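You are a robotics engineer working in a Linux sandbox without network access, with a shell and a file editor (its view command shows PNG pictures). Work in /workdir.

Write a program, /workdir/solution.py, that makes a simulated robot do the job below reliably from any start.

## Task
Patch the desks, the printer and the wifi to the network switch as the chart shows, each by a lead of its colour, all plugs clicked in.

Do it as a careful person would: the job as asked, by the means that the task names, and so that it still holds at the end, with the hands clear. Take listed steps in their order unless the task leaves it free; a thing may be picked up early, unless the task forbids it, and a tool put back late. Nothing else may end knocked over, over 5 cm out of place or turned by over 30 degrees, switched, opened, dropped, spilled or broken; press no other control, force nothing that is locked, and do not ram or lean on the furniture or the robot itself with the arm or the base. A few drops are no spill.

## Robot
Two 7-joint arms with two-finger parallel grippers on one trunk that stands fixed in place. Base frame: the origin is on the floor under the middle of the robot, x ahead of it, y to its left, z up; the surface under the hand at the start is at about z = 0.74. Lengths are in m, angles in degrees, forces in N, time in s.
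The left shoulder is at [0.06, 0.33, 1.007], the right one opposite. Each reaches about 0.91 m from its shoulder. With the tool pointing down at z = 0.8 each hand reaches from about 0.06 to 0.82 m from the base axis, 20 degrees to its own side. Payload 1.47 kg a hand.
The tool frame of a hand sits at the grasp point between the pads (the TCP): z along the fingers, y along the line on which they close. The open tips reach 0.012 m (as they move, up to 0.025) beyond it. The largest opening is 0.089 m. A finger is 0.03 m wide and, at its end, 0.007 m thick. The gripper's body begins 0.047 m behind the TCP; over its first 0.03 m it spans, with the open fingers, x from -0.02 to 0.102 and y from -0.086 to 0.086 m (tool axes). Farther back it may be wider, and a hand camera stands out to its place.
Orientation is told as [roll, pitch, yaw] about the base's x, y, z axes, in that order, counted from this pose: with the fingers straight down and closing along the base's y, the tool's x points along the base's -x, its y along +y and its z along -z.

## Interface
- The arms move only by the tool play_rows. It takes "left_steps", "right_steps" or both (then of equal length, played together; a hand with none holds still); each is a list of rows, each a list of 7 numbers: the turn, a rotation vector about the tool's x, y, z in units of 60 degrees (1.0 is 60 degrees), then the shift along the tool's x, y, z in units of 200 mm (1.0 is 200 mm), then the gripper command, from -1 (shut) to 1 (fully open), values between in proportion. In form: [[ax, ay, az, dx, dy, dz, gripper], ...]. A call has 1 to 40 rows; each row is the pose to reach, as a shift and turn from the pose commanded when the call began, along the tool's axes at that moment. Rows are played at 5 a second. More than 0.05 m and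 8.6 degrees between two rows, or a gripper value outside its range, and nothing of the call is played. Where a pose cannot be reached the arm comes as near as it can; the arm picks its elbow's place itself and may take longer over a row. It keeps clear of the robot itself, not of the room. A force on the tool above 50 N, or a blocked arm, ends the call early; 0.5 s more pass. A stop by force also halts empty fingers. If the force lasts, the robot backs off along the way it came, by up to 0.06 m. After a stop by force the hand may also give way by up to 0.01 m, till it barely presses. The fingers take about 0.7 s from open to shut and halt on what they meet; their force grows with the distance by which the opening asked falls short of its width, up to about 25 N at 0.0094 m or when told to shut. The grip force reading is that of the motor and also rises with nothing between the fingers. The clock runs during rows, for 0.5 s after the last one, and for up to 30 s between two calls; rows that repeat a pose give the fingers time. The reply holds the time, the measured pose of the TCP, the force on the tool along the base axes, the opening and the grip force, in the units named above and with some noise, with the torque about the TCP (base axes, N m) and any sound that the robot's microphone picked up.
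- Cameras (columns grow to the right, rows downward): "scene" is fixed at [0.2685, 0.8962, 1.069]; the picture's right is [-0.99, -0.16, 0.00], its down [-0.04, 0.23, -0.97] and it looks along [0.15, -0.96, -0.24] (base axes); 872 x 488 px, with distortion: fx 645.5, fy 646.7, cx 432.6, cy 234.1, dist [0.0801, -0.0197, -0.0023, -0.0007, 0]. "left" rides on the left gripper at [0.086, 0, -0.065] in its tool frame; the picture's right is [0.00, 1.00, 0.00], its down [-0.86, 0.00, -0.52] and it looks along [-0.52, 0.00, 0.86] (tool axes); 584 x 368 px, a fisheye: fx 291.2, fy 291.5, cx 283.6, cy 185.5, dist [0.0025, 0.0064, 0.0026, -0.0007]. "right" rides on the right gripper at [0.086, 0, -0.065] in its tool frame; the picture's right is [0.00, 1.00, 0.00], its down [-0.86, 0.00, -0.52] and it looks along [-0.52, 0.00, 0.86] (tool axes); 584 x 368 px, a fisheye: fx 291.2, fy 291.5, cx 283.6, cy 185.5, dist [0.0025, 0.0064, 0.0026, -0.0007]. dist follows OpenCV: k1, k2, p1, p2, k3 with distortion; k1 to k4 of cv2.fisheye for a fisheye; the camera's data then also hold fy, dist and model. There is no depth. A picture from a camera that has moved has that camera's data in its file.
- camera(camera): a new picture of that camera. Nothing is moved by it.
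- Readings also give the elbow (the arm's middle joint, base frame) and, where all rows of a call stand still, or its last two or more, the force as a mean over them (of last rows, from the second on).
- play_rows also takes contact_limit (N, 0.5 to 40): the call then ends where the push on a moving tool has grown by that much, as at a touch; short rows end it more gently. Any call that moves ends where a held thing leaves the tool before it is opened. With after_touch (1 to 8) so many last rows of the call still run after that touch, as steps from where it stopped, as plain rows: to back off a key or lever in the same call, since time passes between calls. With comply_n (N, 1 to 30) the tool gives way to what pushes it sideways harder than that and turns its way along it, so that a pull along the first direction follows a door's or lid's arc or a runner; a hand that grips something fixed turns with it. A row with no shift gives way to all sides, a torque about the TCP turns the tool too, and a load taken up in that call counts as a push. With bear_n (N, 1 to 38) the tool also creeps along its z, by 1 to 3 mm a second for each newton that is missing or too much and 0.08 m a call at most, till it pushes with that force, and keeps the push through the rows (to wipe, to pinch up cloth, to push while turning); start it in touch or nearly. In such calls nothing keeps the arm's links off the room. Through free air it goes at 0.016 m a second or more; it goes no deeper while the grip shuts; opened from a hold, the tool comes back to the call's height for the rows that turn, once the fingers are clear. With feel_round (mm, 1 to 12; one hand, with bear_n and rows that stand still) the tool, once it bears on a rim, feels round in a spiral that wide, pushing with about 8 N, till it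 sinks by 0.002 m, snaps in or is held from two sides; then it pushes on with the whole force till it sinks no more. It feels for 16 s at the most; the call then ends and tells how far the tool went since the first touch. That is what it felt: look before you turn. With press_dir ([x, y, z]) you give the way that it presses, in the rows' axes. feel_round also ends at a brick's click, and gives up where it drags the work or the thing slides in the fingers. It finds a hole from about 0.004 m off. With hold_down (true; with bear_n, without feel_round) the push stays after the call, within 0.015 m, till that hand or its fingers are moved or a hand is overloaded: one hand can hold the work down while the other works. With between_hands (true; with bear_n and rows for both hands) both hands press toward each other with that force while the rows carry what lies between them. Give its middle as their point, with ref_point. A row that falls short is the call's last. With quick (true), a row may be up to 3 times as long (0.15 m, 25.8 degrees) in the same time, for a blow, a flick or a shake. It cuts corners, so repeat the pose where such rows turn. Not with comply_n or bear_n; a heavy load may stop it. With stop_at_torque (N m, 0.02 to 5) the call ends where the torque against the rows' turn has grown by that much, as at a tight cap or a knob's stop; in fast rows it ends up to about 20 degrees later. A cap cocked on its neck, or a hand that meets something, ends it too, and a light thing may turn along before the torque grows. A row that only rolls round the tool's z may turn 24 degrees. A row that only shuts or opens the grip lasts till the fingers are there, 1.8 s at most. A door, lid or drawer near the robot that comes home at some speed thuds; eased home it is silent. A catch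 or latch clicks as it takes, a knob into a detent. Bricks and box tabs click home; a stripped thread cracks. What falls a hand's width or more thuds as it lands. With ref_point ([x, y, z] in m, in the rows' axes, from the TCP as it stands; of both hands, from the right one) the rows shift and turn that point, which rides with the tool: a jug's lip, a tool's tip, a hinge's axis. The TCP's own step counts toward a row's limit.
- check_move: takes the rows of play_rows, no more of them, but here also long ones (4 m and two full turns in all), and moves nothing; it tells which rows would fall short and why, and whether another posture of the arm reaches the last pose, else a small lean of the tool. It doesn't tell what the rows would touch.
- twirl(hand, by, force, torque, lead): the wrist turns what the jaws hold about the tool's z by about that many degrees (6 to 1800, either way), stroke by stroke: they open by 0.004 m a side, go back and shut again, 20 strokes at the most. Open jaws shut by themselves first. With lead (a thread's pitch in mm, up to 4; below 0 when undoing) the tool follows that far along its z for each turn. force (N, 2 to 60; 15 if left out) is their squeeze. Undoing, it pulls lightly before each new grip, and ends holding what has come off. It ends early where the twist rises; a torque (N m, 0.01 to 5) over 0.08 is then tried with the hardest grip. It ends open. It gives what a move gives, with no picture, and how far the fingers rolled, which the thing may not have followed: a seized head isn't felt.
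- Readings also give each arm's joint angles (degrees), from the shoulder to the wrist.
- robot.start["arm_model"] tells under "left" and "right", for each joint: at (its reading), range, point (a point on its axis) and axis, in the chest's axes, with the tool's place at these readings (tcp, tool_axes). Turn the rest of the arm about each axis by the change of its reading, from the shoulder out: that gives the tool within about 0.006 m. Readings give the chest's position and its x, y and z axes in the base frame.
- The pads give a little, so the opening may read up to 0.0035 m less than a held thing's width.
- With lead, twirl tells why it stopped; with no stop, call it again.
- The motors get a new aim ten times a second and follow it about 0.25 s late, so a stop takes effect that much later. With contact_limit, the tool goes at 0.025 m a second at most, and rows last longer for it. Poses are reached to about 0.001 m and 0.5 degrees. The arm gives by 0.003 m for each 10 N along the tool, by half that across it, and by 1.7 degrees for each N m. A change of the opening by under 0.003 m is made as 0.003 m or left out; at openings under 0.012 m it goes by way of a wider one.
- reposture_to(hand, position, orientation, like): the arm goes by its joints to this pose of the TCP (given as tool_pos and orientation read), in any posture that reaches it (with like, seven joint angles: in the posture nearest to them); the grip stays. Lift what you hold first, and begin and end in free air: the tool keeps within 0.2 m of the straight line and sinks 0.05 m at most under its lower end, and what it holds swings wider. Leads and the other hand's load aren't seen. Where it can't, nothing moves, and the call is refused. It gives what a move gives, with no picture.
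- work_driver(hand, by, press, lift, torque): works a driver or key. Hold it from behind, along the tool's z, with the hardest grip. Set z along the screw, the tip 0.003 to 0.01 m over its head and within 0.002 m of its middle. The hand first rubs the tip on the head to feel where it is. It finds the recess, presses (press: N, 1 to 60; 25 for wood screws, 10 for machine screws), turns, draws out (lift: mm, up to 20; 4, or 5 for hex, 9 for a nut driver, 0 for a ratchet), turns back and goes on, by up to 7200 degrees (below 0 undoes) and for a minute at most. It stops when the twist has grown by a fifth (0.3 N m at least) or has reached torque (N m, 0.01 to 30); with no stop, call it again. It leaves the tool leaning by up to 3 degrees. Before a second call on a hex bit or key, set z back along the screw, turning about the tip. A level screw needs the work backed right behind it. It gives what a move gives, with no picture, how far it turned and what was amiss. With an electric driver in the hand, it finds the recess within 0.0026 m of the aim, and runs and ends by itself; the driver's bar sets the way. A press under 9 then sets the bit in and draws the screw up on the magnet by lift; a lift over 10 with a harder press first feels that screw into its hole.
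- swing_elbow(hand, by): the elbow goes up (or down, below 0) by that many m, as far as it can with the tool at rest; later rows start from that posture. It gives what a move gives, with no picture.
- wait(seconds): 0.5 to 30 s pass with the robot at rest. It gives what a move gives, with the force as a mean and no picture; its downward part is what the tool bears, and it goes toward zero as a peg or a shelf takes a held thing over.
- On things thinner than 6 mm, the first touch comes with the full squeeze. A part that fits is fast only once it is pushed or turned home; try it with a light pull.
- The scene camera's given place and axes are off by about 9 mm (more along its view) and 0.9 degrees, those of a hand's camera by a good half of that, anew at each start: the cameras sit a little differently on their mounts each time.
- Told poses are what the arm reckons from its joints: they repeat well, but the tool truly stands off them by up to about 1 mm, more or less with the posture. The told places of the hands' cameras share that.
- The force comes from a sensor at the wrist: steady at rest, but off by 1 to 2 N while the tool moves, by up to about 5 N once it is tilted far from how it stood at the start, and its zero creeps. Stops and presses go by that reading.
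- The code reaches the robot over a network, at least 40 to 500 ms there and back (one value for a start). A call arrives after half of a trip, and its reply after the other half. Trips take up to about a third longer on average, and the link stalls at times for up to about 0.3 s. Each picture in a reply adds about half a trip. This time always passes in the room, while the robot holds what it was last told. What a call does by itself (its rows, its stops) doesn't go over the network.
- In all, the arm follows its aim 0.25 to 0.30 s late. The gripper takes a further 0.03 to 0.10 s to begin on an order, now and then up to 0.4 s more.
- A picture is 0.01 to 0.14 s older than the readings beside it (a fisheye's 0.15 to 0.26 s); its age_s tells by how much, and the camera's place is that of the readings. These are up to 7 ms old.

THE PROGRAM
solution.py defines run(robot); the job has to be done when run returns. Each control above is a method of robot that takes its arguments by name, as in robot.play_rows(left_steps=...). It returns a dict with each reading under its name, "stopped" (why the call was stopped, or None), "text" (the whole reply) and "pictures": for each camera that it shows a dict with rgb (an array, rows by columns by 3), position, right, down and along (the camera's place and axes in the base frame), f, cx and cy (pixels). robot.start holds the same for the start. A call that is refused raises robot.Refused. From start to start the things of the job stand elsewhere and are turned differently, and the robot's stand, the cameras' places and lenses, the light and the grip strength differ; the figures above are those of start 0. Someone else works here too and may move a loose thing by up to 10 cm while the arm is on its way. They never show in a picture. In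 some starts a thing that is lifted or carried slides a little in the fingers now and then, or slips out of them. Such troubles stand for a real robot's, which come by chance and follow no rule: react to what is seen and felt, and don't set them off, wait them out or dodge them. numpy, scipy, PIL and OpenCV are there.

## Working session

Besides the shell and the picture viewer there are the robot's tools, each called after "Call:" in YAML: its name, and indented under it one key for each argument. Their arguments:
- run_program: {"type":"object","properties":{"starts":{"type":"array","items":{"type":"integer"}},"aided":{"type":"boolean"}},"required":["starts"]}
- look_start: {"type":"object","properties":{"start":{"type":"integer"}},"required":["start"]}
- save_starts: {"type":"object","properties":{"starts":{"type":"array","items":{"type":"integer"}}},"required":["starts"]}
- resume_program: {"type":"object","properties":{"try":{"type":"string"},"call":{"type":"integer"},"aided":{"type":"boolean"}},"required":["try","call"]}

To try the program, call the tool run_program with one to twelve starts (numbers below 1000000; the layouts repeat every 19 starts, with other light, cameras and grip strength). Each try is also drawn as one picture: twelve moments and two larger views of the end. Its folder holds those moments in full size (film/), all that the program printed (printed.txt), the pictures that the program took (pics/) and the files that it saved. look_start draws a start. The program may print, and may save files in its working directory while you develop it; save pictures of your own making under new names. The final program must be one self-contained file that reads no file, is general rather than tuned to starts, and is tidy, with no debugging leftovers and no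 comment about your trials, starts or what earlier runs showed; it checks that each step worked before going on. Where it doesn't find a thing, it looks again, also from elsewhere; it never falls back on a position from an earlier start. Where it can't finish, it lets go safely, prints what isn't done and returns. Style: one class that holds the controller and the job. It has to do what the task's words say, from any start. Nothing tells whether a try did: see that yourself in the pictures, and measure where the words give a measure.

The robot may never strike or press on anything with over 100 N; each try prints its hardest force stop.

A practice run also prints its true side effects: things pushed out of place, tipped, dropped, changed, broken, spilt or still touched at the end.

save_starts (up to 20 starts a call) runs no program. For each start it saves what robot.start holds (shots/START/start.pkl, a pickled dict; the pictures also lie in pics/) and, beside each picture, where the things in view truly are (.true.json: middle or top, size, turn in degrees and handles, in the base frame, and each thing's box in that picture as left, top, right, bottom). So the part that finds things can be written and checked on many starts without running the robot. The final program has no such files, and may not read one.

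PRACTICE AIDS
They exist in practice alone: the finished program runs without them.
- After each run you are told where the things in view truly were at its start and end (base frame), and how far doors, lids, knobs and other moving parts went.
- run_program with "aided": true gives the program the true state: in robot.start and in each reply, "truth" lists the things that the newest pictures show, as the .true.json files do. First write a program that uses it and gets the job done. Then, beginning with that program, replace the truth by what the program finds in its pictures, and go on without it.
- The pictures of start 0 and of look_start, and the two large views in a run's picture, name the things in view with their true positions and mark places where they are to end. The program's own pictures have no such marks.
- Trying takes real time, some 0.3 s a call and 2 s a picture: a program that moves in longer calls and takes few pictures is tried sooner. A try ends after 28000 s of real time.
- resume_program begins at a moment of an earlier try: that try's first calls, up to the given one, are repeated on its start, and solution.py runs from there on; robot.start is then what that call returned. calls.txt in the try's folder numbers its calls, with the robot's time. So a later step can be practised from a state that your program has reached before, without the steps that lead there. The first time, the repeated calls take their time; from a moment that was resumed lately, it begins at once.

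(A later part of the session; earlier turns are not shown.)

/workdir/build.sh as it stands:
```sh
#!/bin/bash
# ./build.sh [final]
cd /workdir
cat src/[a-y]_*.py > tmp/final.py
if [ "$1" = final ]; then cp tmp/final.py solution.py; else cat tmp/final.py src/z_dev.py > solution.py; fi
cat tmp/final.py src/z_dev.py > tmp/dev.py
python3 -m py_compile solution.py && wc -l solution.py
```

```bash
cd /workdir && sed -n 275,295p src/e_job.py; echo ......; sed -n 520,715p src/e_job.py
```

```text
    # ------------------------------------------------------------ planning

    def ill_luck(self, pose):
        return 0.6 * sum(np.linalg.norm(pose[:2] - place) < 0.012 for place in self.tried)

    def stances(self, hand, place, heading, tilt=0):
        """The half turns and poses with which a hand can close on a thing lying along a heading."""
        for flip in (0, SIDE[hand] * 180):
            pose = np.array([*place, 0, tilt if flip else -tilt, wrap(heading) + flip])
            if self.can_stand(hand, pose):
                yield flip, pose

    def plan_grasp(self, bench, hand, plug, job, daring=1):
        """A hand's best grasp on a plug, or none if the fingers have no room."""
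        tilt = 0 if np.hypot(*(self.seated_pose(job, BOX_OF[hand])[:2] - SHOULDER * [1, SIDE[hand]])) < REACH else FAR_TILT
        grasps = []
        for back, back_cost in ((0.0085, 0), (0.0045, 0.15), (0.0125, 0.1)):
            place = plug.pose[:3] - back * direction(plug.pose[5]) + GRIP_HEIGHT * UP
            for (flip, pose), (opening, opening_cost) in itertools.product(
                    self.stances(hand, place, plug.pose[5], tilt), ((0.028, 0), (0.023, 0.1), (0.019, 0.3))):
......
        further = leaning(plan.swing[-1] + 0.4 * (plan.swing[-1] - plan.swing[-2]), first, 2 * LEAN)
        for route in (plan.swing, [further] if self.can_stand(first.hand, further) else []):
            if not (route and self.carry({first.hand: route}) and self.holding(first.hand)):
                break
            near, plug = self.find_partner(second, others)
            grasp = plug and self.plan_grasp(near, second.hand, plug, job, daring=3)
            if grasp and self.pick(near, grasp) and self.holding(first.hand):
                return [first, grasp]
            if self.holding(second.hand):
                self.put_down(second.hand)
            self.go(second.hand, at_height(self.pose[second.hand], TRAVEL_Z))
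        self.travel({second.hand: self.parking(second.hand)})
        if self.holding(first.hand):
            spots = np.linspace(plan.swing[0], leaning(plan.swing[2], first, 0), 9)
            room = room_plan(without(bench, [first.plug]))
            self.carry({first.hand: [spots[cramp(bench, room, spots[:, [0, 1, 5]] - [0, 0, first.flip]).argmin()]]})
        self.put_down(first.hand)
        return []

    def aiming(self, grasp, job, aim):
        """The tool pose that gives the held plug an aim at its port."""
        kind = BOX_OF[grasp.hand]
        heading = self.boxes[kind][3]
        nose = self.port(job, kind) + plug_axes(np.array([0, 0, 0, 0, 0, heading])) @ aim[:3]
        axes = plug_axes(np.array([0, 0, 0, aim[3], aim[4] - grasp.pitch, heading]))
        pitch = np.radians(grasp.pitch)
        place = nose - axes @ [grasp.ahead + NOSE_TIP * np.cos(pitch), 0, -grasp.below - NOSE_TIP * np.sin(pitch)]
        sign = -1 if grasp.flip else 1
        return np.array([*place, sign * aim[3], sign * (aim[4] - grasp.pitch), heading + grasp.flip])

    def push(self, grasp, job, aim):
        """Push the held plug into its port, rocking it if it binds; give its depth, infinite at the click."""
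        hand = grasp.hand
        start = self.aiming(grasp, job, aim - 0.004 * INWARD)
        self.go(hand, start, step=0.005)
        rest, give = self.force(hand), np.zeros(5)
        depth, reached, rock, rocks = 0.008, 0.006, 0, [2.5, -2.5, 5, -5, 0, 0, 0]
        while rocks:
            pose = self.aiming(grasp, job, aim + give + [depth, 0, 0, 0, rock] - (depth - reached) * SAG)
            moved = self.go(hand, pose, step=0.004, hold=0, pressing=True)
            if "snap" in self.sounds:
                return np.inf
            load, reached = self.force(hand) - rest, self.measured(hand)[0] - start[0] - 0.004
            if not moved or reached > SEATED_DEPTH + 0.005 or (-load[0] > 10 and reached < 0.0055):
                break
            if -load[0] > 14:
                rock = rocks.pop(0)
            limit = 18 if reached < CATCH_DEPTH else 24 if len(rocks) > 3 else 34
            depth += min(0.003, (limit + load[0]) / 2000)
            give[1:3] += load[1:] * 0.0002
        self.go(hand, self.measured(hand), start, step=0.004, hold=0)
        return reached

    def push_home(self, grasp, job):
        """Try aims around the one that took the held plug deepest, until it clicks."""
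        best, deepest, tried = np.array([0, 0, 0.0005, 0, 0]), -np.inf, []
        for _ in SEARCH:
            aim = next(aim for aim in best + SEARCH if not any(np.allclose(aim, other) for other in tried))
            if not self.gripper_clear(self.aiming(grasp, job, aim + (SEATED_DEPTH - 0.002) * INWARD), 0.0):
                depth = 0.0
            elif (depth := self.push(grasp, job, aim)) > SEATED_DEPTH + 0.005 or self.width(grasp.hand) < 0.011:
                return depth == np.inf
            if depth > deepest + 0.0007:
                best, deepest = aim, depth
            tried.append(aim)
        return False

    def present(self, grasps, job):
        """Lift the held lead over the others and bring its plugs before their ports, the hands upright."""
        poses = {grasp.hand: self.aiming(grasp, job, np.zeros(5)) for grasp in grasps}
        if not self.carry({hand: [at_height(self.pose[hand], CARRY_Z + 0.02)] for hand in poses}):
            return False
        if len(grasps) == 2 and not (self.carry({hand: [at_height(self.pose[hand], HANGING_Z)] for hand in poses}) and self.travel(
                {hand: at_height(pose - [0.16, 0, 0, 0, 0, 0], HANGING_Z) for hand, pose in poses.items()}, step=0.025)):
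            return False
        return self.carry({hand: [at_height(pose - [0.024, 0, 0, 0, 0, 0], CARRY_Z)] for hand, pose in poses.items()})

    def insert(self, grasp, job):
        """Look how a plug lies in the hand, seat it, and let go of it."""
        hand = grasp.hand
        if not grasp.flip:
            self.go(hand, self.pose[hand], hold=0)
            plug_in_hand(self.look(hand), self.measured(hand), grasp)
        ready = self.aiming(grasp, job, -0.009 * INWARD)
        if not (self.gripper_clear(ready) and self.carry({hand: [at_height(ready, ready[2] + 0.02)]})):
            return False
        self.lower(hand, ready)
        if self.pose[hand][2] > ready[2] + 0.004 or not self.push_home(grasp, job):
            self.carry({hand: [at_height(ready - [0.005, 0, 0, 0, 0, 0], CARRY_Z)]})
            return False
        job.seated.add(BOX_OF[hand])
        self.go(hand, self.measured(hand), hold=0, pressing=True)
        self.let_go(hand, 0.021)
        return True

    def lay_aside(self, grasps, job):
        """Lay what the hands still hold of a lead on the front of the table."""
        routes = {}
        for grasp in grasps:
            hand, side = grasp.hand, SIDE[grasp.hand]
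            if self.holding(hand):
                y = self.middle[1] if job.seated else self.middle[1] / 2 + side * 0.14
                routes[hand] = [np.array([self.middle[0] - 0.265, y, CARRY_Z, 0, 0, side * 60 + grasp.flip])]
            else:
                self.let_go(hand, 0.021)
                self.travel({hand: self.parking(hand)})
        if len(routes) == 1 and not job.seated:     # the loose end is lifted out and comes down first
            (hand, (end,)), = routes.items()
            routes[hand] = [at_height(self.pose[hand], HANGING_Z + 0.1),
                            at_height(end, TABLE_Z + CORD_LENGTH) - [0, SIDE[hand] * 0.28, 0, 0, 0, 0], end]
        if routes and not self.carry(routes):
            self.carry({hand: route[-1:] for hand, route in routes.items()})
        for hand in routes:
            self.put_down(hand)

    def patch_lead(self, bench, lead, leads):
        """Take a lead up by its plugs and seat them."""
        job = self.job_for(lead)
        others = [plug for other in leads if other is not lead for plug in other.plugs.values()]
        grasps = self.pick_up(bench, lead.pickup, job, others)
        if grasps and self.present(grasps, job):
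            for grasp in grasps:
                if not (all(self.holding(g.hand) or BOX_OF[g.hand] in job.seated for g in grasps) and self.insert(grasp, job)):
                    break
        if len(job.seated) == 2:
            self.in_hand = None
        else:
            self.tried += [grasp.pose[:2] for grasp in lead.pickup.grasps]
            self.lay_aside(grasps, job)

    def drag(self, plan):
        """Take a lead by its cord along a route, and lay it down."""
        hand, pose = plan.hold.hand, plan.hold.pose
        self.tried.append(pose[:2])
        if self.approach(hand, pose, plan.hold.opening):
            if 0.002 < self.take(hand, pose) < 0.007:
                self.carry({hand: plan.route})
                self.put_down(hand)
            else:
                self.let_go(hand, plan.hold.opening)

    def unplug(self, job):
        """Take out the one seated plug of a lead whose other plug cannot be got at."""
        hand = next(hand for hand in HANDS if BOX_OF[hand] in job.seated)
        pose = self.seated_pose(job, BOX_OF[hand]) + [-0.0085, 0, GRIP_HEIGHT, 0, 0, 0]
        if self.approach(hand, pose, 0.021) and self.take(hand, pose) > 0.011:
            self.go(hand, pose - [0.035, 0, 0, 0, 0, 0], step=0.004)
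            if self.holding(hand):
                job.seated.clear()
        self.lay_aside([SimpleNamespace(hand=hand, flip=0)], job)

    # ------------------------------------------------------------ the job

    def advance(self, bench):
        """Patch a lead, or bring one to where that can be done; false if there is no way."""
        leads = [lead for lead in self.find_leads(bench) if self.job_for(lead)]
        options = []
        for lead in self.rank(bench, leads):
            if options and lead.cost > min(options)[0]:
                break
            if lead.pickup:
                options.append((lead.cost, len(options), functools.partial(self.patch_lead, bench, lead, leads)))
            elif lead.job:
                options.append((lead.cost, len(options), functools.partial(self.unplug, lead.job)))
            elif plan := self.plan_move(bench, lead):
                options.append((lead.cost + max(plan.cost, 0), len(options), functools.partial(self.drag, plan)))
        if options:
            min(options)[2]()
        return bool(options)

    def patch(self):
        """Work through the chart, surveying the bench before each move and after the last."""
        fruitless = 0
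        for _ in range(8 * len(self.jobs)):
            bench = self.survey(fruitless)
            self.check_seated(bench)
            if all(len(job.seated) == 2 for job in self.jobs) or fruitless > 5:
                break
            fruitless = 0 if self.advance(bench) else fruitless + 1

    def run(self):
        if not self.find_boxes():
            print("Not done: the panel and the switch were not found.")
        elif not self.find_jobs():
            print("Not done: the chart could not be read.")
        else:
            self.patch()
        self.park()
        for job in self.jobs:
            if len(job.seated) < 2:
                print(f"Not done: the {COLOURS[job.colour]} lead from panel port {job.ports['panel'] + 1} "
                      f"to switch port {job.ports['switch'] + 1}.")


def run(robot):
    Patcher(robot).run()
```

```bash
cd /workdir && cat src/c_leads.py src/d_plan.py
```

```text
# ---------------------------------------------------------------- the bench

def outline_mask(view, corners, margin):
    """The pixels covered by the convex body with these corners."""
    edges = [np.linspace(a, b, 7) for a, b in itertools.combinations(corners, 2)]
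    hull = cv2.convexHull(np.int32(project(view, np.concatenate(edges))))
    mask = cv2.fillConvexPoly(np.zeros(view.rgb.shape[:2], np.uint8), hull, 1)
    return cv2.dilate(mask, np.ones((2 * margin + 1,) * 2, np.uint8)) > 0


def add_layers(view, boxes, middle, tool):
    """Note in a view the leads' colours, what the fingers do not hide, and where the boxes are."""
    rows, columns = np.indices(view.rgb.shape[:2])
    seen = np.hypot(columns - view.middle[0], rows - view.middle[1]) < 0.95 * view.focal[0]
    for side in (1, -1):
        finger = lattice([-0.016, 0.016], side * (view.opening / 2 + np.array([0, 0.012])), [TIP_LENGTH, -0.05])
        link = lattice([-0.016, 0.016], side * (view.opening / 2 + np.array([0, 0.05])), [-0.02, -0.06])
        for part in (finger, link):
            seen &= ~outline_mask(view, tool[:3] + part @ tool_axes(*tool[3:]).T, 6)
    corners = lattice([0, BOX_SIZE[0]], [-BOX_SIZE[1] / 2, BOX_SIZE[1] / 2], [-PORT_HEIGHT, BOX_SIZE[2] - PORT_HEIGHT])
    panel, switch = (outline_mask(view, boxes[kind][:3] + corners, 1) for kind in ("panel", "switch"))
    bench = project(view, middle + lattice(np.arange(-0.33, 0, 0.005), np.arange(-0.42, 0.42, 0.005), [0.0]))
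    table = lookup(view.rgb, bench[lookup(np.float32(seen), bench) > 0.9])
    greyness = table.min(1) / (table.max(1) + 1)
    shares = colour_shares(view.rgb, np.median(table[greyness > 0.85 * np.percentile(greyness, 75)], axis=0))
    shares[switch, 0] = (shares[switch, 0] - 0.35).clip(0) * 1.5       # the switch is dark blue itself
    view.shares = shares.astype(np.float32)
    view.sight = np.dstack([seen, panel | switch]).astype(np.float32)
    view.boxes_middle = middle
    view.boxes_end = (boxes["panel"][1] - boxes["switch"][1] + BOX_SIZE[1]) / 2
    return view


def colours_at(view, points):
    """The leads' colours that a view shows at points, and whether it can see these."""
    pixels = project(view, points)
    sight = lookup(view.sight, pixels)
    clear = (points[..., 0] < view.boxes_middle[0]) | (sight[..., 1] < 0.01)
    aside = view.centre[1] - view.boxes_middle[1]
    if abs(aside) > view.boxes_end:
        clear |= np.sign(aside) * (points[..., 1] - view.boxes_middle[1]) > view.boxes_end - 0.008
    return lookup(view.shares, pixels), clear & (sight[..., 0] > 0.99)


def steep_part(view, points):
    """The indices of the points that a view looks down on steeply."""
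    sight = points - view.centre
    return np.flatnonzero(np.hypot(sight[:, 0], sight[:, 1]) < -1.35 * sight[:, 2])


def carve(views, points):
    """How surely each colour of lead is at the points: no view may show bare ground there."""
    filled, count = np.ones(len(points), np.float32), np.zeros(len(points), np.uint8)
    total = np.zeros((len(points), len(COLOURS)), np.float32)
    live = np.arange(len(points))
    for view in views:
        live = live[filled[live] > 0.05]
        steep = live[steep_part(view, points[live])]
        for part in np.array_split(steep, len(steep) // 100000 + 1) if len(steep) else ():
            colours, seen = colours_at(view, points[part])
            part, colours = part[seen], colours[seen]
            filled[part] = np.minimum(filled[part], ((colours.sum(-1) - 0.15) / 0.35).clip(0, 1))
            total[part] += colours
            count[part] += 1
    total *= (filled * (count >= 2) / (total.sum(-1) + 1e-6))[:, None]
    return total


def ghosts(views, points, colours):
    """Which carved points are mere crossings of sight lines: in every view a lower lead lies behind them."""
    ghostly = np.ones(len(points), bool)
    for view in views:
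        part = steep_part(view, points)
        if len(part):
            part = part[colours_at(view, points[part])[1]]
            columns, rows = np.int32(project(view, points[part]).round()).T
            shown = view.shares[rows, columns].argmax(-1)
            solid = colours[part, shown] > 0.3
            lowest = np.full(view.rgb.shape[:2], np.inf, np.float32)
            np.minimum.at(lowest, (rows[solid], columns[solid]), points[part[solid], 2])
            ghostly[part] &= cv2.erode(lowest, np.ones((3, 3), np.uint8))[rows, columns] < points[part, 2] - 0.017
    return ghostly


def map_bench(views, middle, arcs):
    """The leads over the table, as a grid of x, y, height and colour, with a plan of the patched ones' zone."""
    low, cell, shape = middle + [-0.40, -0.45, 0.0025], np.array([0.002, 0.002, 0.004]), (250, 450, 15)
    points = np.float32(low) + np.float32(cell) * np.indices(shape, np.float32).reshape(3, -1).T
    colours = carve(views, points)
    carved = np.flatnonzero(colours.sum(-1) > 0.05)
    colours[carved[ghosts(views, points[carved], colours[carved])]] = 0
    grid = colours.reshape(*shape, len(COLOURS))
    bench = SimpleNamespace(low=low, cell=cell, grid=grid, filled=grid.sum(-1), plans=grid.max(2), views=views,
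                            edge=middle[0] - TABLE_DEPTH)
    bench.off_arcs = distances(bench, zone_plan(bench, arcs))
    return bench


def plan_cells(bench, points):
    """The cells under points, as OpenCV draws them."""
    return np.int32(np.round((points[:, :2] - bench.low[:2]) / bench.cell[:2]))[:, ::-1]


def zone_plan(bench, outlines):
    """A plan that is one inside these outlines."""
    plan = np.zeros(bench.filled.shape[:2], np.uint8)
    for outline in outlines:
        cv2.fillPoly(plan, [plan_cells(bench, outline)], 1)
    return plan


def distances(bench, taken):
    """For each place on a plan, the distance to the nearest one that is taken."""
    return np.minimum(cv2.distanceTransform(np.uint8(taken == 0), cv2.DIST_L2, 3) * np.float32(bench.cell[0]), 1)


def filled_at(bench, points):
    """How surely any lead is at each of the points."""
    places = np.moveaxis((points - bench.low) / bench.cell, -1, 0)
    return map_coordinates(bench.filled, places, order=1, mode="grid-constant")


def plan_at(bench, plan, points):
    """A plan of the bench, read under points."""
    return lookup(plan, ((points[..., :2] - bench.low[:2]) / bench.cell[:2])[..., ::-1])


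# ---------------------------------------------------------------- plugs

def plug_axes(poses):
    """A plug's forward, left and up; a pose is its body's middle and its roll, pitch and heading."""
    return Rotation.from_euler("xyz", poses[..., 3:], degrees=True).as_matrix()


@functools.cache
def plug_probes():
    """Spots on the edges of a plug's body, the edges' ways, and weighted spots along its middle."""
    spots, runs = [], []
    for run, count in enumerate((6, 4, 2)):
        for signs in itertools.product((-1.0, 1.0), repeat=2):
            spots += [np.insert(signs, run, along) for along in np.linspace(-0.75, 0.75, count)]
            runs += [np.eye(3)[run]] * count
    body = lattice([-0.008, 0, 0.008], [-0.003, 0.003], [0.0])
    boot = lattice([-0.018, -0.022, -0.026, -0.030], [0.0], [0.0])
    nose = lattice([0.019, 0.022], [-0.003, 0.003], [0.0])
    return np.array(spots), np.array(runs), np.vstack([body, boot, nose]), np.repeat([1 / 6, 1 / 4, -1 / 4], [6, 4, 4])


def plug_scores(views, colour, poses):
    """How well plugs at these poses fill a colour's outlines in the views, up to 1."""
    spots, runs, core, core_weights = plug_probes()
    outward = spots * (1 - runs)
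    bands = np.resize([0.002, 0.0008], len(spots))[:, None]
    axes, centres = plug_axes(poses), poses[:, None, :3]
    total, weight = 0.0, 0.0
    for view in views:
        camera = (view.centre - centres) @ axes
        on_outline = (outward * camera > BODY / 2).sum(-1) == 1
        normal = np.cross(runs, camera)
        normal *= (np.sign((normal * outward).sum(-1)) / (np.linalg.norm(normal, axis=-1) + 1e-9))[..., None]
        local = np.concatenate([spots * BODY / 2 - bands * normal, spots * BODY / 2 + bands * normal,
                                np.broadcast_to(core, (len(poses), *core.shape))], axis=1)
        colours, seen = colours_at(view, centres + local @ axes.transpose(0, 2, 1))
        inside, outside, middle = np.split((2.5 * colours[..., colour] - 0.8).clip(0, 1), [len(spots), 2 * len(spots)], axis=1)
        contrast = ((inside - outside) * on_outline).sum(1) / np.maximum(on_outline.sum(1), 1)
        usable = seen.all(1) * (0.1 / np.linalg.norm(view.centre - centres[:, 0], axis=1)) ** 2
        total, weight = total + usable * (0.6 * contrast + 0.2 * middle @ core_weights), weight + usable
    return total / (weight + 1e-9)


def fit_plug(views, colour, pose, spread, rounds):
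    """Refine a plug's pose by drawing poses around the best ones, in the nearest views that show it."""
    around = pose[:3] + lattice([-0.02, 0.02], [-0.02, 0.02], [0.0])
    views = sorted(views, key=lambda view: np.linalg.norm(view.centre - pose[:3]) - 0.2 * colours_at(view, around)[1].mean())[:4]
    draw = np.random.default_rng(0)
    spread = spread * np.array([0.002, 0.002, 0.002, 0, 5, 7])
    for _ in range(rounds):
        poses = pose + spread * draw.standard_normal((72, 6))
        poses[0] = pose
        poses[:, 2] = np.maximum(poses[:, 2], TABLE_Z - 0.0005 + np.abs(plug_axes(poses)[:, 2]) @ BODY / 2)
        best = poses[np.argsort(-plug_scores(views, colour, poses))[:9]]
        pose, spread = best.mean(0), 0.35 * spread + 0.75 * best.std(0)
    return SimpleNamespace(colour=colour, pose=pose, score=plug_scores(views, colour, pose[None])[0])


def plug_in_hand(view, tool, grasp):
    """Correct a grasp's record of its plug by where the body and the nose are seen to end.

    The camera looks along the plug from above: a nose that is lower seems shorter.
    """
    along = np.arange(0, 0.035, 0.0001)
    strip = lattice(-grasp.ahead - along, np.linspace(-0.004, 0.004, 9), [grasp.below - BODY[2] / 2])
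    colours = lookup(view.rgb, project(view, tool[:3] + strip @ tool_axes(*tool[3:]).T)).reshape(len(along), -1, 3).mean(1)
    tint = colours / (colours.sum(1, keepdims=True) + 1) - 1 / 3
    body = tint[:40].mean(0)
    change = np.linalg.norm(gaussian_filter1d(colours, 5, axis=0, order=1), axis=1)
    front = along[np.argmax(tint @ body < 0.5 * body @ body)]
    front = along[np.argmax(change * (np.abs(along - front) < 0.0025))]
    tip = along[np.argmax(change * (np.abs(along - front - 0.0095) < 0.006))]
    grasp.pitch = (0.0093 - tip + front) / 0.00042
    miss = front - BODY[0] / 2 + 0.00026 * grasp.pitch
    grasp.ahead, grasp.below = grasp.ahead + 0.45 * miss, grasp.below - 0.4 * miss


def overlap(plug, other):
    """Whether two poses are too close for two plugs."""
    return np.all(np.abs((other[:3] - plug[:3]) @ plug_axes(plug * [1, 1, 1, 0, 1, 1])) < [0.028, 0.011, 0.012])


def find_plugs(bench, colour, count, seated):
    """The likeliest loose plugs of a colour, at most so many, given the seated plugs' poses."""
    offsets = lattice(*[bench.cell[0] * np.arange(-15, 16)] * 2)
    headings = np.arange(-180, 180, 15)
    layers = np.ascontiguousarray(bench.grid[:, :, 1::2, colour])
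    matches, levels = [], []
    for heading in headings:
        along, across = offsets @ direction(heading)[:2], np.abs(offsets @ direction(heading + 90)[:2])
        parts = (((np.abs(along) < 0.012) & (across < 0.0065), 1.0), ((along < -0.014) & (across < 0.0022), 0.25),
                 ((along > 0.016) & (along < 0.026) & (across < 0.0065), -0.4),
                 ((np.abs(along) < 0.022) & (np.abs(across - 0.011) < 0.002), -0.3))
        match = cv2.filter2D(layers, -1, sum(weight * part / part.sum() for part, weight in parts).reshape(31, 31))
        matches.append(match.max(-1))
        levels.append(np.uint8(1 + 2 * match.argmax(-1)))
    matches = np.array(matches)
    rough = []
    while len(rough) < 4 * count + 4 and matches.max() > 0.45:
        turn, i, j = np.unravel_index(matches.argmax(), matches.shape)
        matches[np.abs(wrap(headings - headings[turn])) < 50, max(i - 5, 0):i + 6, max(j - 5, 0):j + 7] = 0
        pose = np.array([*(bench.low + bench.cell * [i, j, levels[turn][i, j]]), 0, 0, headings[turn]])
        if not any(overlap(other, pose) for other in seated):
            rough.append(fit_plug(bench.views, colour, pose, 1.0, 2))
    plugs = []
    for plug in sorted(rough, key=lambda plug: -plug.score):
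        if len(plugs) <= count and not any(overlap(other.pose, plug.pose) for other in plugs):
            plug = fit_plug(bench.views, colour, plug.pose, 0.7, 4)
            if plug.score > 0.35 and not any(overlap(other, plug.pose) for other in seated + [p.pose for p in plugs]):
                plugs.append(plug)
    return sorted(plugs, key=lambda plug: -plug.score)[:count]


# ---------------------------------------------------------------- cords

def trace_cord(bench, colour, start, heading):
    """Follow a cord for about half its length, keeping many guesses.

    Gives, for the last few steps, the guesses' paths, headings and costs. A cord that starts on
    the table is not sought up among the patched ones, and one that hangs over the edge may not show.
    """
    own = bench.plans[..., colour]
    if start[2] < TABLE_Z + 0.012:
        own = np.where(bench.off_arcs < 0.025, bench.grid[:, :, :4, colour].max(2), own)
    plan = cv2.GaussianBlur(np.maximum(own, 0.5 * bench.plans.max(-1)), (0, 0), 0.7) * 1.15
    turns = np.array([0, 6, -6, 14, -14, 25, -25, 40, -40, 60, -60])
    paths, headings, costs = start[None, None, :2], np.array([heading]), np.zeros(1)
    half = round(CORD_LENGTH / 2 / CORD_STEP)
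    guesses = []
    for step in range(half + 2):
        parents = np.repeat(np.arange(len(costs)), len(turns))
        headings = (headings[:, None] + turns).ravel()
        strides = CORD_STEP * np.column_stack([np.cos(np.radians(headings)), np.sin(np.radians(headings))])
        ends = paths[parents, -1] + strides
        shown = (plan_at(bench, plan, ends) + plan_at(bench, plan, ends - strides / 2)) / 2
        shown = np.maximum(shown, 0.6 * (ends[:, 0] < bench.edge))
        stiffness = 0.8 if step < half - 9 else 0.2
        costs = (costs[:, None] + stiffness * (turns / 30) ** 2).ravel() + 1 - shown.clip(0, 1)
        order = np.argsort(costs)
        cells = np.column_stack([ends / 0.003, headings / 20]).round()[order] @ [1e6, 1e3, 1]
        kept = order[np.sort(np.unique(cells, return_index=True)[1])[:400]]
        paths, headings, costs = np.concatenate([paths[parents[kept]], ends[kept, None]], axis=1), headings[kept], costs[kept]
        if step >= half - 3:
            guesses += zip(paths[:200], headings, costs + 0.3 * (half - step))
    return guesses


def join_cords(first, second):
    """The cost of two traces being the halves of one cord, and the two halves."""
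    (ends, headings, costs), (other_ends, other_headings, other_costs) = (
        map(np.array, zip(*[(path[-1], heading, cost) for path, heading, cost in guesses])) for guesses in (first, second))
    gaps = np.hypot(ends[:, None, 0] - other_ends[:, 0], ends[:, None, 1] - other_ends[:, 1])
    total = costs[:, None] + other_costs + gaps / 0.004 + 2 * (1 + np.cos(np.radians(headings[:, None] - other_headings)))
    i, j = np.unravel_index(total.argmin(), total.shape)
    return total[i, j], first[i][0], second[j][0]


def pairings(items):
    """All ways to pair some of the items."""
    if len(items) < 2:
        return [[]]
    first, *rest = items
    return pairings(rest) + [[(first, other), *pairs] for other in rest for pairs in pairings([k for k in rest if k != other])]


def pair_plugs(bench, plugs, complete):
    """The pairs among a colour's plugs that share a cord, and whether each is beyond doubt.

    Each paired plug gets its half of the cord. If no plug is missing, a poorly seen cord will do.
    """
    traces = [trace_cord(bench, plug.colour, plug.pose[:3] - BOOT_END * plug_axes(plug.pose)[:, 0], plug.pose[5] + 180)
              for plug in plugs]
    joins = {(i, j): join_cords(traces[i], traces[j]) for i, j in itertools.combinations(range(len(plugs)), 2)}
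    ranked = sorted((sum(min(joins[pair][0], 60) - (80 if complete else 28) for pair in pairs), pairs)
                    for pairs in pairings(range(len(plugs))))
    for i, j in ranked[0][1]:
        plugs[i].cord, plugs[j].cord = joins[i, j][1:]
        yield plugs[i], plugs[j], next(cost for cost, pairs in ranked if (i, j) not in pairs) > ranked[0][0] + 4


def find_stray(bench, colour, leads):
    """Find a further lead, whose plugs do not show, by its bend; give guesses of the plugs, or none."""
    plan = bench.grid[:, :, :4, colour].max(2)
    plan -= cv2.dilate(cv2.erode(plan, np.ones((4, 4), np.uint8)), np.ones((6, 6), np.uint8))       # plugs
    for lead in leads:
        cv2.polylines(plan, [plan_cells(bench, lead.cord)], False, 0, 5)
    offsets = lattice(*[bench.cell[0] * np.arange(-25, 26)] * 2)
    bends = []
    for heading, radius in itertools.product(range(-180, 180, 15), (0.007, 0.011, 0.016, 0.023)):
        along, across = offsets @ direction(heading)[:2], offsets @ direction(heading + 90)[:2]
        off = np.hypot(np.minimum(along, 0), across) - radius
        parts = (((np.abs(off) < 0.0015) & (along < 0), 0.6), ((np.abs(off) < 0.002) & (np.abs(along - 0.015) < 0.015), 0.4),
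                 ((np.abs(np.abs(off) - 0.007) < 0.0015) & (along < 0), -0.6))
        match = cv2.filter2D(plan.clip(0), -1, sum(weight * part / part.sum() for part, weight in parts).reshape(51, 51))
        bends.append((match.max(), heading, radius, np.unravel_index(match.argmax(), match.shape)))
    for match, heading, radius, cell in sorted(bends, reverse=True)[:8]:
        apex, plugs = bench.low + bench.cell * [*cell, 0] - radius * direction(heading), []
        for side in (1, -1):
            start = apex + radius * (0.3 * direction(heading) + 0.7 * direction(heading + side * 90))
            path, _, cost = min(trace_cord(bench, colour, start, heading + side * 45), key=lambda guess: guess[2])
            path = path[:np.linalg.norm(path - apex[:2], axis=1).argmax() + 1]
            if match > 0.3 and cost < 15 and len(path) > 24 and path[-1, 0] > bench.edge:
                plugs.append(SimpleNamespace(colour=colour, pose=np.array([*path[-1], TABLE_Z, 0, 0, heading_of(path[-1] - path[-4])]),
                                             cord=np.vstack([path[-3::-1], apex[:2]])))
        if len(plugs) == 2 and np.linalg.norm(plugs[0].pose[:2] - plugs[1].pose[:2]) < 0.13:
            return plugs
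    return []


def cord_heights(bench, path):
    """The height of what lies along a path; not a number where nothing shows."""
    heights = bench.low[2] + bench.cell[2] * np.arange(bench.filled.shape[2])
    columns = filled_at(bench, np.stack(np.broadcast_arrays(path[:, :1], path[:, 1:], heights), -1)) ** 2
    return np.where(columns.max(1) > 0.2, columns @ heights / (columns.sum(1) + 1e-9), np.nan)


def underneath(bench, path, other):
    """How surely a cord passes under another one, from -1 to 1; zero if they do not cross."""
    gaps = np.linalg.norm(path[:, None] - other, axis=-1)
    if gaps.min() > 0.005:
        return 0.0
    heights = []
    for cord, apart, k in zip((path, other), (gaps.min(1), gaps.min(0)), np.unravel_index(gaps.argmin(), gaps.shape)):
        beside = [i for i in np.argsort(np.abs(np.arange(len(cord)) - k)) if apart[i] > 0.008][:6]
        heights.append(np.nan_to_num(cord_heights(bench, cord[beside]), nan=TABLE_Z).mean() if beside else TABLE_Z)
    return float(np.clip((heights[1] - heights[0]) / 0.002, -1, 1))


def make_lead(plug, other, sure):
    """A loose lead, its plugs named by the side on which their legs leave the bend."""
    bend = (plug.cord[-1] + other.cord[-1]) / 2
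    legs = [end.cord[-14:-6].mean(0) - bend for end in (plug, other)]
    on_left = wrap(heading_of(legs[0]) - heading_of(legs[1])) > 0
    return SimpleNamespace(colour=plug.colour, bend=bend, cord=np.vstack([plug.cord, other.cord[::-1]]), sure=sure, job=None,
                           plugs=dict(zip(HANDS, (plug, other) if on_left else (other, plug))))


# ---------------------------------------------------------------- room for the hands

def reaches(hand, pose):
    """Whether a hand can stand at a pose with its elbow up, clear of both shoulders."""
    wrist = pose[:2] - WRIST * tool_axes(*pose[3:])[:2, 2]
    own, other = wrist - SHOULDER * [1, SIDE[hand]], pose[:2] - SHOULDER * [1, -SIDE[hand]]
    return (0.23 < np.hypot(*own) < REACH and np.hypot(*other) > 0.22 and SIDE[hand] * wrist[1] > -0.25
            and max(28 - 90 * np.hypot(*own), -12) < SIDE[hand] * (pose[5] - heading_of(own)) < 300)


@functools.cache
def gripper_points():
    """Points all over the fingers, their links, the gripper's body, its camera and the wrist, in the tool frame."""
    blocks = (((-0.015, 0.015), 0.025, (-0.018, TIP_LENGTH)), ((-0.02, 0.02), 0.05, (-0.04, -0.03)),
              ((-0.022, 0.022), 0.066, (-0.06, -0.042)), ((-0.035, 0.035), 0.053, (-0.2, -0.047)),
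              ((-0.055, 0.0), 0.04, (-0.2, -0.083)), ((0.035, 0.115), 0.025, (-0.12, -0.045)),
              ((-0.05, 0.05), 0.05, (-WRIST - 0.03, -WRIST + 0.03)))
    return np.vstack([lattice(np.linspace(*x, 5), np.linspace(-y, y, 7), np.linspace(*z, 2)) for x, y, z in blocks])


def gripper_at(pose):
    return pose[:3] + gripper_points() @ tool_axes(*pose[3:]).T


def hand_balls(hand, pose):
    """The middles and radii of balls that cover the fingers, the camera, the gripper and the forearm."""
    local = np.array([[0, 0, 0], [0.09, 0, -0.08], *[[0, 0, -back] for back in np.linspace(0.06, WRIST, 6)]])
    middles = pose[:3] + local @ tool_axes(*pose[3:]).T
    forearm = np.outer([0.05, 0.1, 0.15, 0.2], direction(heading_of(SHOULDER * [1, SIDE[hand]] - middles[-1, :2])))
    return np.vstack([middles, middles[-1] + forearm]), np.repeat([0.03, 0.035, 0.058], [1, 1, 10])


def hands_apart(hand, pose, other_pose, margin=0.01):
    """Whether a hand can come down to a pose beside the other one, each on its own side."""
    others, other_radii = hand_balls(OTHER[hand], other_pose)
    middles, radii = hand_balls(hand, pose)
    lifts = np.linspace(0, max(TRAVEL_Z - pose[2], 0), 4)[:, None, None, None] * UP
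    gaps = np.linalg.norm(middles[:, None] + lifts - others, axis=-1) - radii[:, None] - other_radii
    return gaps.min() > margin and SIDE[hand] * (pose[1] - other_pose[1]) > 0.02


def leaning(pose, grasp, angle):
    """A pose with the hand of this grasp leaning toward its own side."""
    return np.array([*pose[:3], SIDE[grasp.hand] * (angle if grasp.flip else -angle), *pose[4:]])


def without(bench, plugs):
    """The bench with these plugs and their halves of the cord taken off it."""
    kept = np.ones(bench.filled.shape[:2], np.uint8)
    for plug in plugs:
        cells = plan_cells(bench, np.vstack([plug.pose[:2] + 0.01 * direction(plug.pose[5])[:2], plug.cord]))
        cv2.polylines(kept, [cells], False, 0, 6)
        cv2.polylines(kept, [cells[:2]], False, 0, 10)
    return SimpleNamespace(**{**vars(bench), "filled": bench.filled * kept[..., None]})


def clutter(bench, pose, opening, core):
    """The volume of leads, in cubic mm, in the way of fingers that come down round a core this wide."""
    spots = lattice(np.linspace(-0.016, 0.016, 17), np.arange(core / 2 + 0.003, opening / 2 + 0.013, 0.002),
                    np.arange(0.004, 0.05, 0.004))
    spots = spots[(spots[:, 1] < opening / 2 + 0.0075) | (spots[:, 2] > 0.014)]
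    axes = np.array([direction(pose[5]), direction(pose[5] + 90), UP])
    return 16 * filled_at(bench, pose[:3] - TIP_LENGTH * UP + np.vstack([spots, spots * [1, -1, 1]]) @ axes).sum()


def room_plan(bench, height=1.0):
    """For each place, the distance to the nearest lead under some height."""
    return distances(bench, cv2.blur(bench.filled[:, :, :round(height / bench.cell[2])].max(2), (2, 2)) > 0.4)


def cramp(bench, room, poses):
    """How cramped plugs would lie at these x, y and headings, from 0 to 1."""
    forward = np.stack([np.cos(np.radians(poses[..., 2])), np.sin(np.radians(poses[..., 2]))], -1)
    along = poses[..., None, :2] + np.array([-0.025, -0.01, 0.005, 0.02])[:, None] * forward[..., None, :]
    return np.clip(1 - np.minimum(plan_at(bench, room, along), plan_at(bench, bench.off_arcs, along)) / 0.035, 0, 1).mean(-1)


def arc_outline(ports):
    """The corners of the blunt V in which a patched lead hangs between two ports, the left one first."""
    left, right = (port[:2] for port in ports)
    sag = np.sqrt(max((CORD_LENGTH / 2 - 0.015) ** 2 - np.sum((left - right) ** 2) / 4, 0))
    apex = (left + right) / 2 - [0.042 + sag, 0]
    return np.array([left, left - [0.064, 0], apex + [0, 0.016], apex - [0, 0.016], right - [0.064, 0], right])
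```

```bash
cd /workdir && cat src/z_dev.py; cat sm.py st.sh mp.py; ls runs | tail -8; nproc
```

```text
# ================= development hooks (not in the final file)
import sys, os, time, pickle, traceback
np.set_printoptions(precision=4, suppress=True, linewidth=200)
PAL = np.array([[255,120,40],[40,200,40],[0,220,255],[40,40,255]], np.float32)
def draw(bench, plugs=(), marks=(), k=2, title=''):
    im = cv2.resize(np.clip(bench.plans @ PAL, 0, 255).astype(np.uint8), None, fx=k, fy=k, interpolation=cv2.INTER_LINEAR)
    px = lambda p: np.int32(((np.asarray(p)[..., :2] - bench.low[:2]) / bench.cell[:2] + 0.5)[..., ::-1] * k * 8)
    for p in plugs:
        if hasattr(p, 'cord'):
            for q in px(p.cord): cv2.circle(im, tuple(int(v) for v in q), 6, (255,255,255), -1, cv2.LINE_AA, 3)
        c = np.array([[-1,-1,0],[1,-1,0],[1.9,0,0],[1,1,0],[-1,1,0]]) * BODY / 2
        cv2.polylines(im, [px(p.pose[:3] + c @ plug_axes(p.pose * [1,1,1,0,1,1]).T)], True, (255,255,255), 1, cv2.LINE_AA, 3)
    for m in marks: cv2.polylines(im, [px(np.array([q[:2] for q in m]))], False, (255,0,255), 1, cv2.LINE_AA, 3)
    im = im[::-1, ::-1].copy()
    for p in plugs:
        if hasattr(p, 'score'):
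            u = px(p.pose[:3]) // 8; cv2.putText(im, f'{p.score*100:.0f}', (int(im.shape[1]-u[0]-8), int(im.shape[0]-u[1]-26)), 0, 0.4, (200,200,200), 1)
    cv2.putText(im, title, (4, 16), 0, 0.55, (255,255,255), 1)
    return im
def short(v):
    if isinstance(v, SimpleNamespace):
        if hasattr(v, 'grid'): return 'B'
        return '{' + ' '.join(f'{k}={short(x)}' for k, x in vars(v).items() if k not in ('cord', 'job', 'plug', 'plugs', 'pickup')) + '}'
    if isinstance(v, np.ndarray): return '[' + ' '.join(f'{x:.4f}' if i < 3 else f'{x:.1f}' for i, x in enumerate(v.ravel())) + ']'
    if isinstance(v, (tuple, list)): return '(' + ', '.join(map(short, v)) + ')'
    if isinstance(v, (float, np.floating)): return f'{v:.4f}'
    return str(v)
class Spy:
    def __init__(s, robot): s.r = robot; s.start = robot.start; s.n = 0; s.t0 = time.time(); s.Refused = robot.Refused; s.pic = None
    def play_rows(s, **kw):
        s.n += 1; L = s.r.play_rows(**kw)
        ex = [l[:150] for l in L['text'].split('\n') if not l.startswith(('left_','right_','chest','clock','left joints','right joints','truth','stops so far'))]
        hs = [h for h in HANDS if h + '_steps' in kw]
        ex = [l for l in ex if not l.startswith('hardest')]
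        for h in hs:
            print(f"      #{s.n} t={L['clock']} {h[0]} n={len(kw[h+'_steps'])} cl={kw.get('contact_limit')} p={L[h+'_tool_pos']} o={L[h+'_orientation']} F={L[h+'_ft_force']} w={L[h+'_opening']} J={[round(a) for a in L[h+'_joint angles']]} ez={L[h+'_elbow'][2]:.2f}", *(ex if h == hs[-1] else []))
        return L
    def reposture_to(s, **kw):
        s.n += 1
        try: L = s.r.reposture_to(**kw)
        except s.Refused as e: print('      REFUSED', kw, e); raise
        h = kw['hand']; print(f"      #{s.n} t={L['clock']} reposture {h} J={[round(a) for a in L[h+'_joint angles']]} p={L[h+'_tool_pos']}", L['stopped']); return L
    def swing_elbow(s, **kw):
        s.n += 1; L = s.r.swing_elbow(**kw); print(f"      #{s.n} t={L['clock']} ELBOW J={[round(a) for a in L['right_joint angles']]} e={L['right_elbow']}", L['stopped']); return L
    def camera(s, **kw):
        s.n += 1; L = s.r.camera(**kw); s.pic = L['pictures'][kw['camera']]; s.truth = L.get('truth'); return L
class Dev(Patcher):
    step = -1; shots = []; plugs = []; marks = []; bench = None
    def look(s, hand):
        v = super().look(hand)
        s.shots.append(dict(n=s.robot.n, hand=hand, tool=s.measured(hand), opening=v.opening, png=cv2.imencode('.png', np.uint8(v.rgb))[1], pic={k: x for k, x in s.robot.pic.items() if k != 'rgb'}))
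        return v
    def survey(s, attempt):
        s.flush(); s.step += 1; s.shots = []; s.plugs = []; s.marks = []; s.bench = None
        s.state = pickle.dumps(dict(call=s.robot.n, boxes=s.boxes, mounts=s.mounts, middle=s.middle, jobs=s.jobs, tried=s.tried, in_hand=s.in_hand, pose=s.pose, opening=s.opening))
        print(f"== step {s.step} call {s.robot.n} t={s.reply['clock']} real={time.time()-s.robot.t0:.0f} cpu={time.process_time():.0f} seated={sum(len(j.seated) for j in s.jobs)}")
        s.bench = super().survey(attempt); s.flush()
        if s.step >= 26: raise KeyError('limit')
        print('  seated fill', [round(float(filled_at(s.bench, s.seated_pose(j, k)[:3] + lattice([-0.008, -0.004, 0.0], [-0.003, 0.003], [-0.002, 0.002])).mean()), 2) for j in s.jobs for k in j.seated])
        return s.bench
    def flush(s):
        if s.bench is not None:
            pickle.dump(dict(state=pickle.loads(s.state), shots=s.shots), open(f'step{s.step:02d}.pkl', 'wb'))
            cv2.imwrite(f'map{s.step:02d}.png', draw(s.bench, s.plugs, s.marks, title=f"{os.path.basename(os.getcwd())} step {s.step}"))
    def rank(s, bench, leads):
        r = super().rank(bench, leads); s.plugs = [p for l in leads for p in l.plugs.values()]
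        for l in r: print(f"  lead {COLOURS[l.colour]} cost={l.cost:.2f} pickup={l.pickup and round(l.pickup.cost, 2)} job={bool(l.job)} sure={l.sure}", *[f"{h[0]}:{short(p.pose)}/{getattr(p, 'score', 0):.2f}" for h, p in l.plugs.items()])
        return r
    def patch_lead(s, bench, lead, leads):
        job = s.job_for(lead); print('  PATCH', COLOURS[lead.colour], job.ports, short(lead.pickup))
        s.marks += [[lead.pickup.grasps[0].pose, *lead.pickup.swing]] + [[p.pose, s.port(job, BOX_OF[h])] for h, p in lead.plugs.items()]; s.flush()
        return super().patch_lead(bench, lead, leads)
    def drag(s, plan):
        print('  DRAG', 'draw' if len(plan.route) > 2 else 'shift', COLOURS[int(plan_at(s.bench, s.bench.plans, plan.hold.pose).argmax())], short(plan)); s.marks.append(plan.route); s.flush(); return super().drag(plan)
    def look_round(s, hand, pose):
        b = super().look_round(hand, pose); cv2.imwrite(f'mini{s.step:02d}.png', draw(b, title='mini')); return b
    def insert(s, grasp, job):
        if grasp.flip: s.inhand(grasp, 'pre')
        r = super().insert(grasp, job); print(f'  inhand a{grasp.ahead*1000:.1f} b{grasp.below*1000:.1f} p{grasp.pitch:.1f}'); s.flush(); return r
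    def push(s, grasp, job, aim):
        print('  > push', short(aim)); r = super().push(grasp, job, aim); print('  < push', short(r)); return r
    def inhand(s, grasp, tag):
        s.go(grasp.hand, s.pose[grasp.hand], hold=0); v = s.look(grasp.hand); s.shots[-1].update(tag=tag, grasp={k: x for k, x in vars(grasp).items() if k != 'plug'}, colour=grasp.plug.colour, truth=s.robot.truth); s.flush()
def _log(name, args=False):
    f = getattr(Dev, name)
    def g(s, *a, **k):
        if args: print(f'  > {name}', *map(short, a), short(a[1].plug) if name == 'pick' else '')
        r = f(s, *a, **k); print(f'  < {name}', short(r)); return r
    setattr(Dev, name, g)
for _n in ('pick', 'take', 'put_down', 'unplug', 'lay_aside'): _log(_n, True)
for _n in ('find_boxes', 'find_jobs', 'find_partner', 'present', 'push_home', 'insert', 'advance'): _log(_n)
_pp = pair_plugs
def pair_plugs(bench, plugs, complete):
    j = list(_pp(bench, plugs, complete))
    if plugs and not complete: print('  pairs', COLOURS[plugs[0].colour], complete, len(j), [round(float(getattr(p, 'score', 9)), 2) for p in plugs])
    return j
def run(robot):
    real = sys.stdout; sys.stdout = open('out.txt', 'w', buffering=1); p = Dev(Spy(robot))
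    try:
        p.run()
    except Exception: traceback.print_exc(file=sys.stdout)
    p.flush()
    m = f"END steps={p.step} seated={sum(len(j.seated) for j in p.jobs)} t={p.reply['clock']} real={time.time()-p.robot.t0:.0f} cpu={time.process_time():.0f}"
    print(m); print(m, file=real); sys.stdout = real
import sys,re
# sm.py run[:a:b]  one line per step
for arg in sys.argv[1:]:
    r,*rg=arg.split(':'); T=open('/workdir/runs/'+r.replace('_','_start')+'/out.txt').read(); print('#####',r)
    S=T.split('== step ')[1:]
    if rg: S=S[int(rg[0] or 0):int(rg[1]) if len(rg)>1 and rg[1] else None]
    for s in S:
        k=s.split()[0]; o=[k,'s'+re.search(r'seated=(\d+)',s)[1]]
        o+=['miss:'+c[0] for c in re.findall(r'pairs (\w+) False',s)]
        n=0
        for l in s.split('\n'):
            if m:=re.search(r"PATCH (\w)\w+ \{'panel': (\d)",l): o.append('PATCH'+m[1].upper()+m[2])
            if m:=re.search(r'DRAG (\w+) (\w)\w+ \{hold=\{hand=(\w)\w+ pose=\[(\S+) (\S+).*index=(\d+).*\[(\S+) (\S+) \S+ \S+ \S+ (\S+)\]\) cost=(\S{3})',l): o.append(f'{m[1]}{m[2].upper()} {m[3]}k{m[6]}({float(m[4]):.2f},{float(m[5]):.2f})>({float(m[7]):.2f},{float(m[8]):.2f},{float(m[9]):.0f})c{m[10]}')
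            if m:=re.search(r'> pick B \{hand=(\w).* flip=(\S+).*colour=\d pose=\[(\S+) (\S+) (\S+) \S+ \S+ (\S+)\]',l): o.append(m[1].upper()+('F' if m[2]!='0' else '')+f'({float(m[3]):.2f},{float(m[4]):.2f},z{float(m[5])*1000-740:.0f},h{float(m[6]):.0f})')
            if m:=re.search(r'< take (\S+)',l): o.append(f'w{float(m[1])*1000:.1f}')
            if m:=re.search(r'< (pick|push_home|insert|present|advance) False',l): o.append('NO'+m[1])
            if m:=re.search(r'< find_partner \(B, (None|.*?pose=\[(\S+) (\S+) \S+ \S+ \S+ (\S+)\])',l): o.append('NOpartner' if m[1]=='None' else f'fp({float(m[2]):.2f},{float(m[3]):.2f},h{float(m[4]):.0f})')
            if '> push [' in l: n+=1
            if '< push_home' in l and n>1: o.append(f'x{n}')
            if '< insert' in l: n=0
            if '< insert True' in l: o.append('ok')
            if m:=re.search(r'> (unplug|lay_aside|rescue)',l): o.append(m[1].upper())
            if 'left the tool' in l: o.append('SLIP')
            elif 'stopped' in l and 'as much as' not in l: o.append('STOP['+l.split('stopped')[1][:70]+']')
            elif 'stopped' in l and 'cl=3' not in l: o.append('snag')
            if m:=re.search(r'heard: (\w+)',l):
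                if m[1]!='snap': o.append(m[1].upper())
            if 'out of reach' in l or 'could not' in l: o.append('SHORT')
            if 'REFUSED' in l or 'leant' in l: o.append(l[-90:])
            if 'Error' in l or l.startswith('END'): o.append(l[:80])
        print(' '.join(o))
#!/bin/bash
# st.sh run step [grep-from] [lines]
awk "/^== step $2 /,/^== step $(($2+1)) /" runs/${1/_/_start}/out.txt | grep -A${4:-400} -m1 -- "${3:-==}" | sed 's/; the commanded.*//; s/stopped in row/STOP/; s/the force on the tool changed by as much as was asked/F/; s/^ *//; s/, /,/g; s/cl=None //' | if [ -z "$J" ]; then sed 's/ J=\[[^]]*\] ez=[0-9.]*//'; else cat; fi | cut -c1-230
import sys,cv2,numpy as np,glob
# mp.py cols scale run:step,step ... -> tmp/a.png
cols=int(sys.argv[1]); sc=float(sys.argv[2]); ims=[]
for a in sys.argv[3:]:
    r,st=a.split(':'); r=r.replace('_','_start') if 'start' not in r else r
    fs=sorted(glob.glob(f'/workdir/runs/{r}/map*.png'))
    for k in st.split(','):
        if '-' in k[1:]: a_,b_=k.split('-'); sel=fs[int(a_):int(b_)+1]
        else: sel=[fs[int(k)]]
        ims+=[cv2.resize(cv2.imread(f),None,fx=sc,fy=sc,interpolation=cv2.INTER_AREA) for f in sel]
ims=[np.pad(i,((0,2),(0,2),(0,0)),constant_values=90) for i in ims]
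while len(ims)%cols: ims.append(ims[0]*0)
cv2.imwrite('/workdir/tmp/a.png',np.vstack([np.hstack(ims[k:k+cols]) for k in range(0,len(ims),cols)]))
018_start7
018_start9
019_start1
019_start2
019_start4
019_start6
019_start7
019_start9
2
```

```bash
cd /workdir && ./build.sh && rm -rf old/src_020 && cp -r src old/src_020
```

```text
1587 solution.py
```

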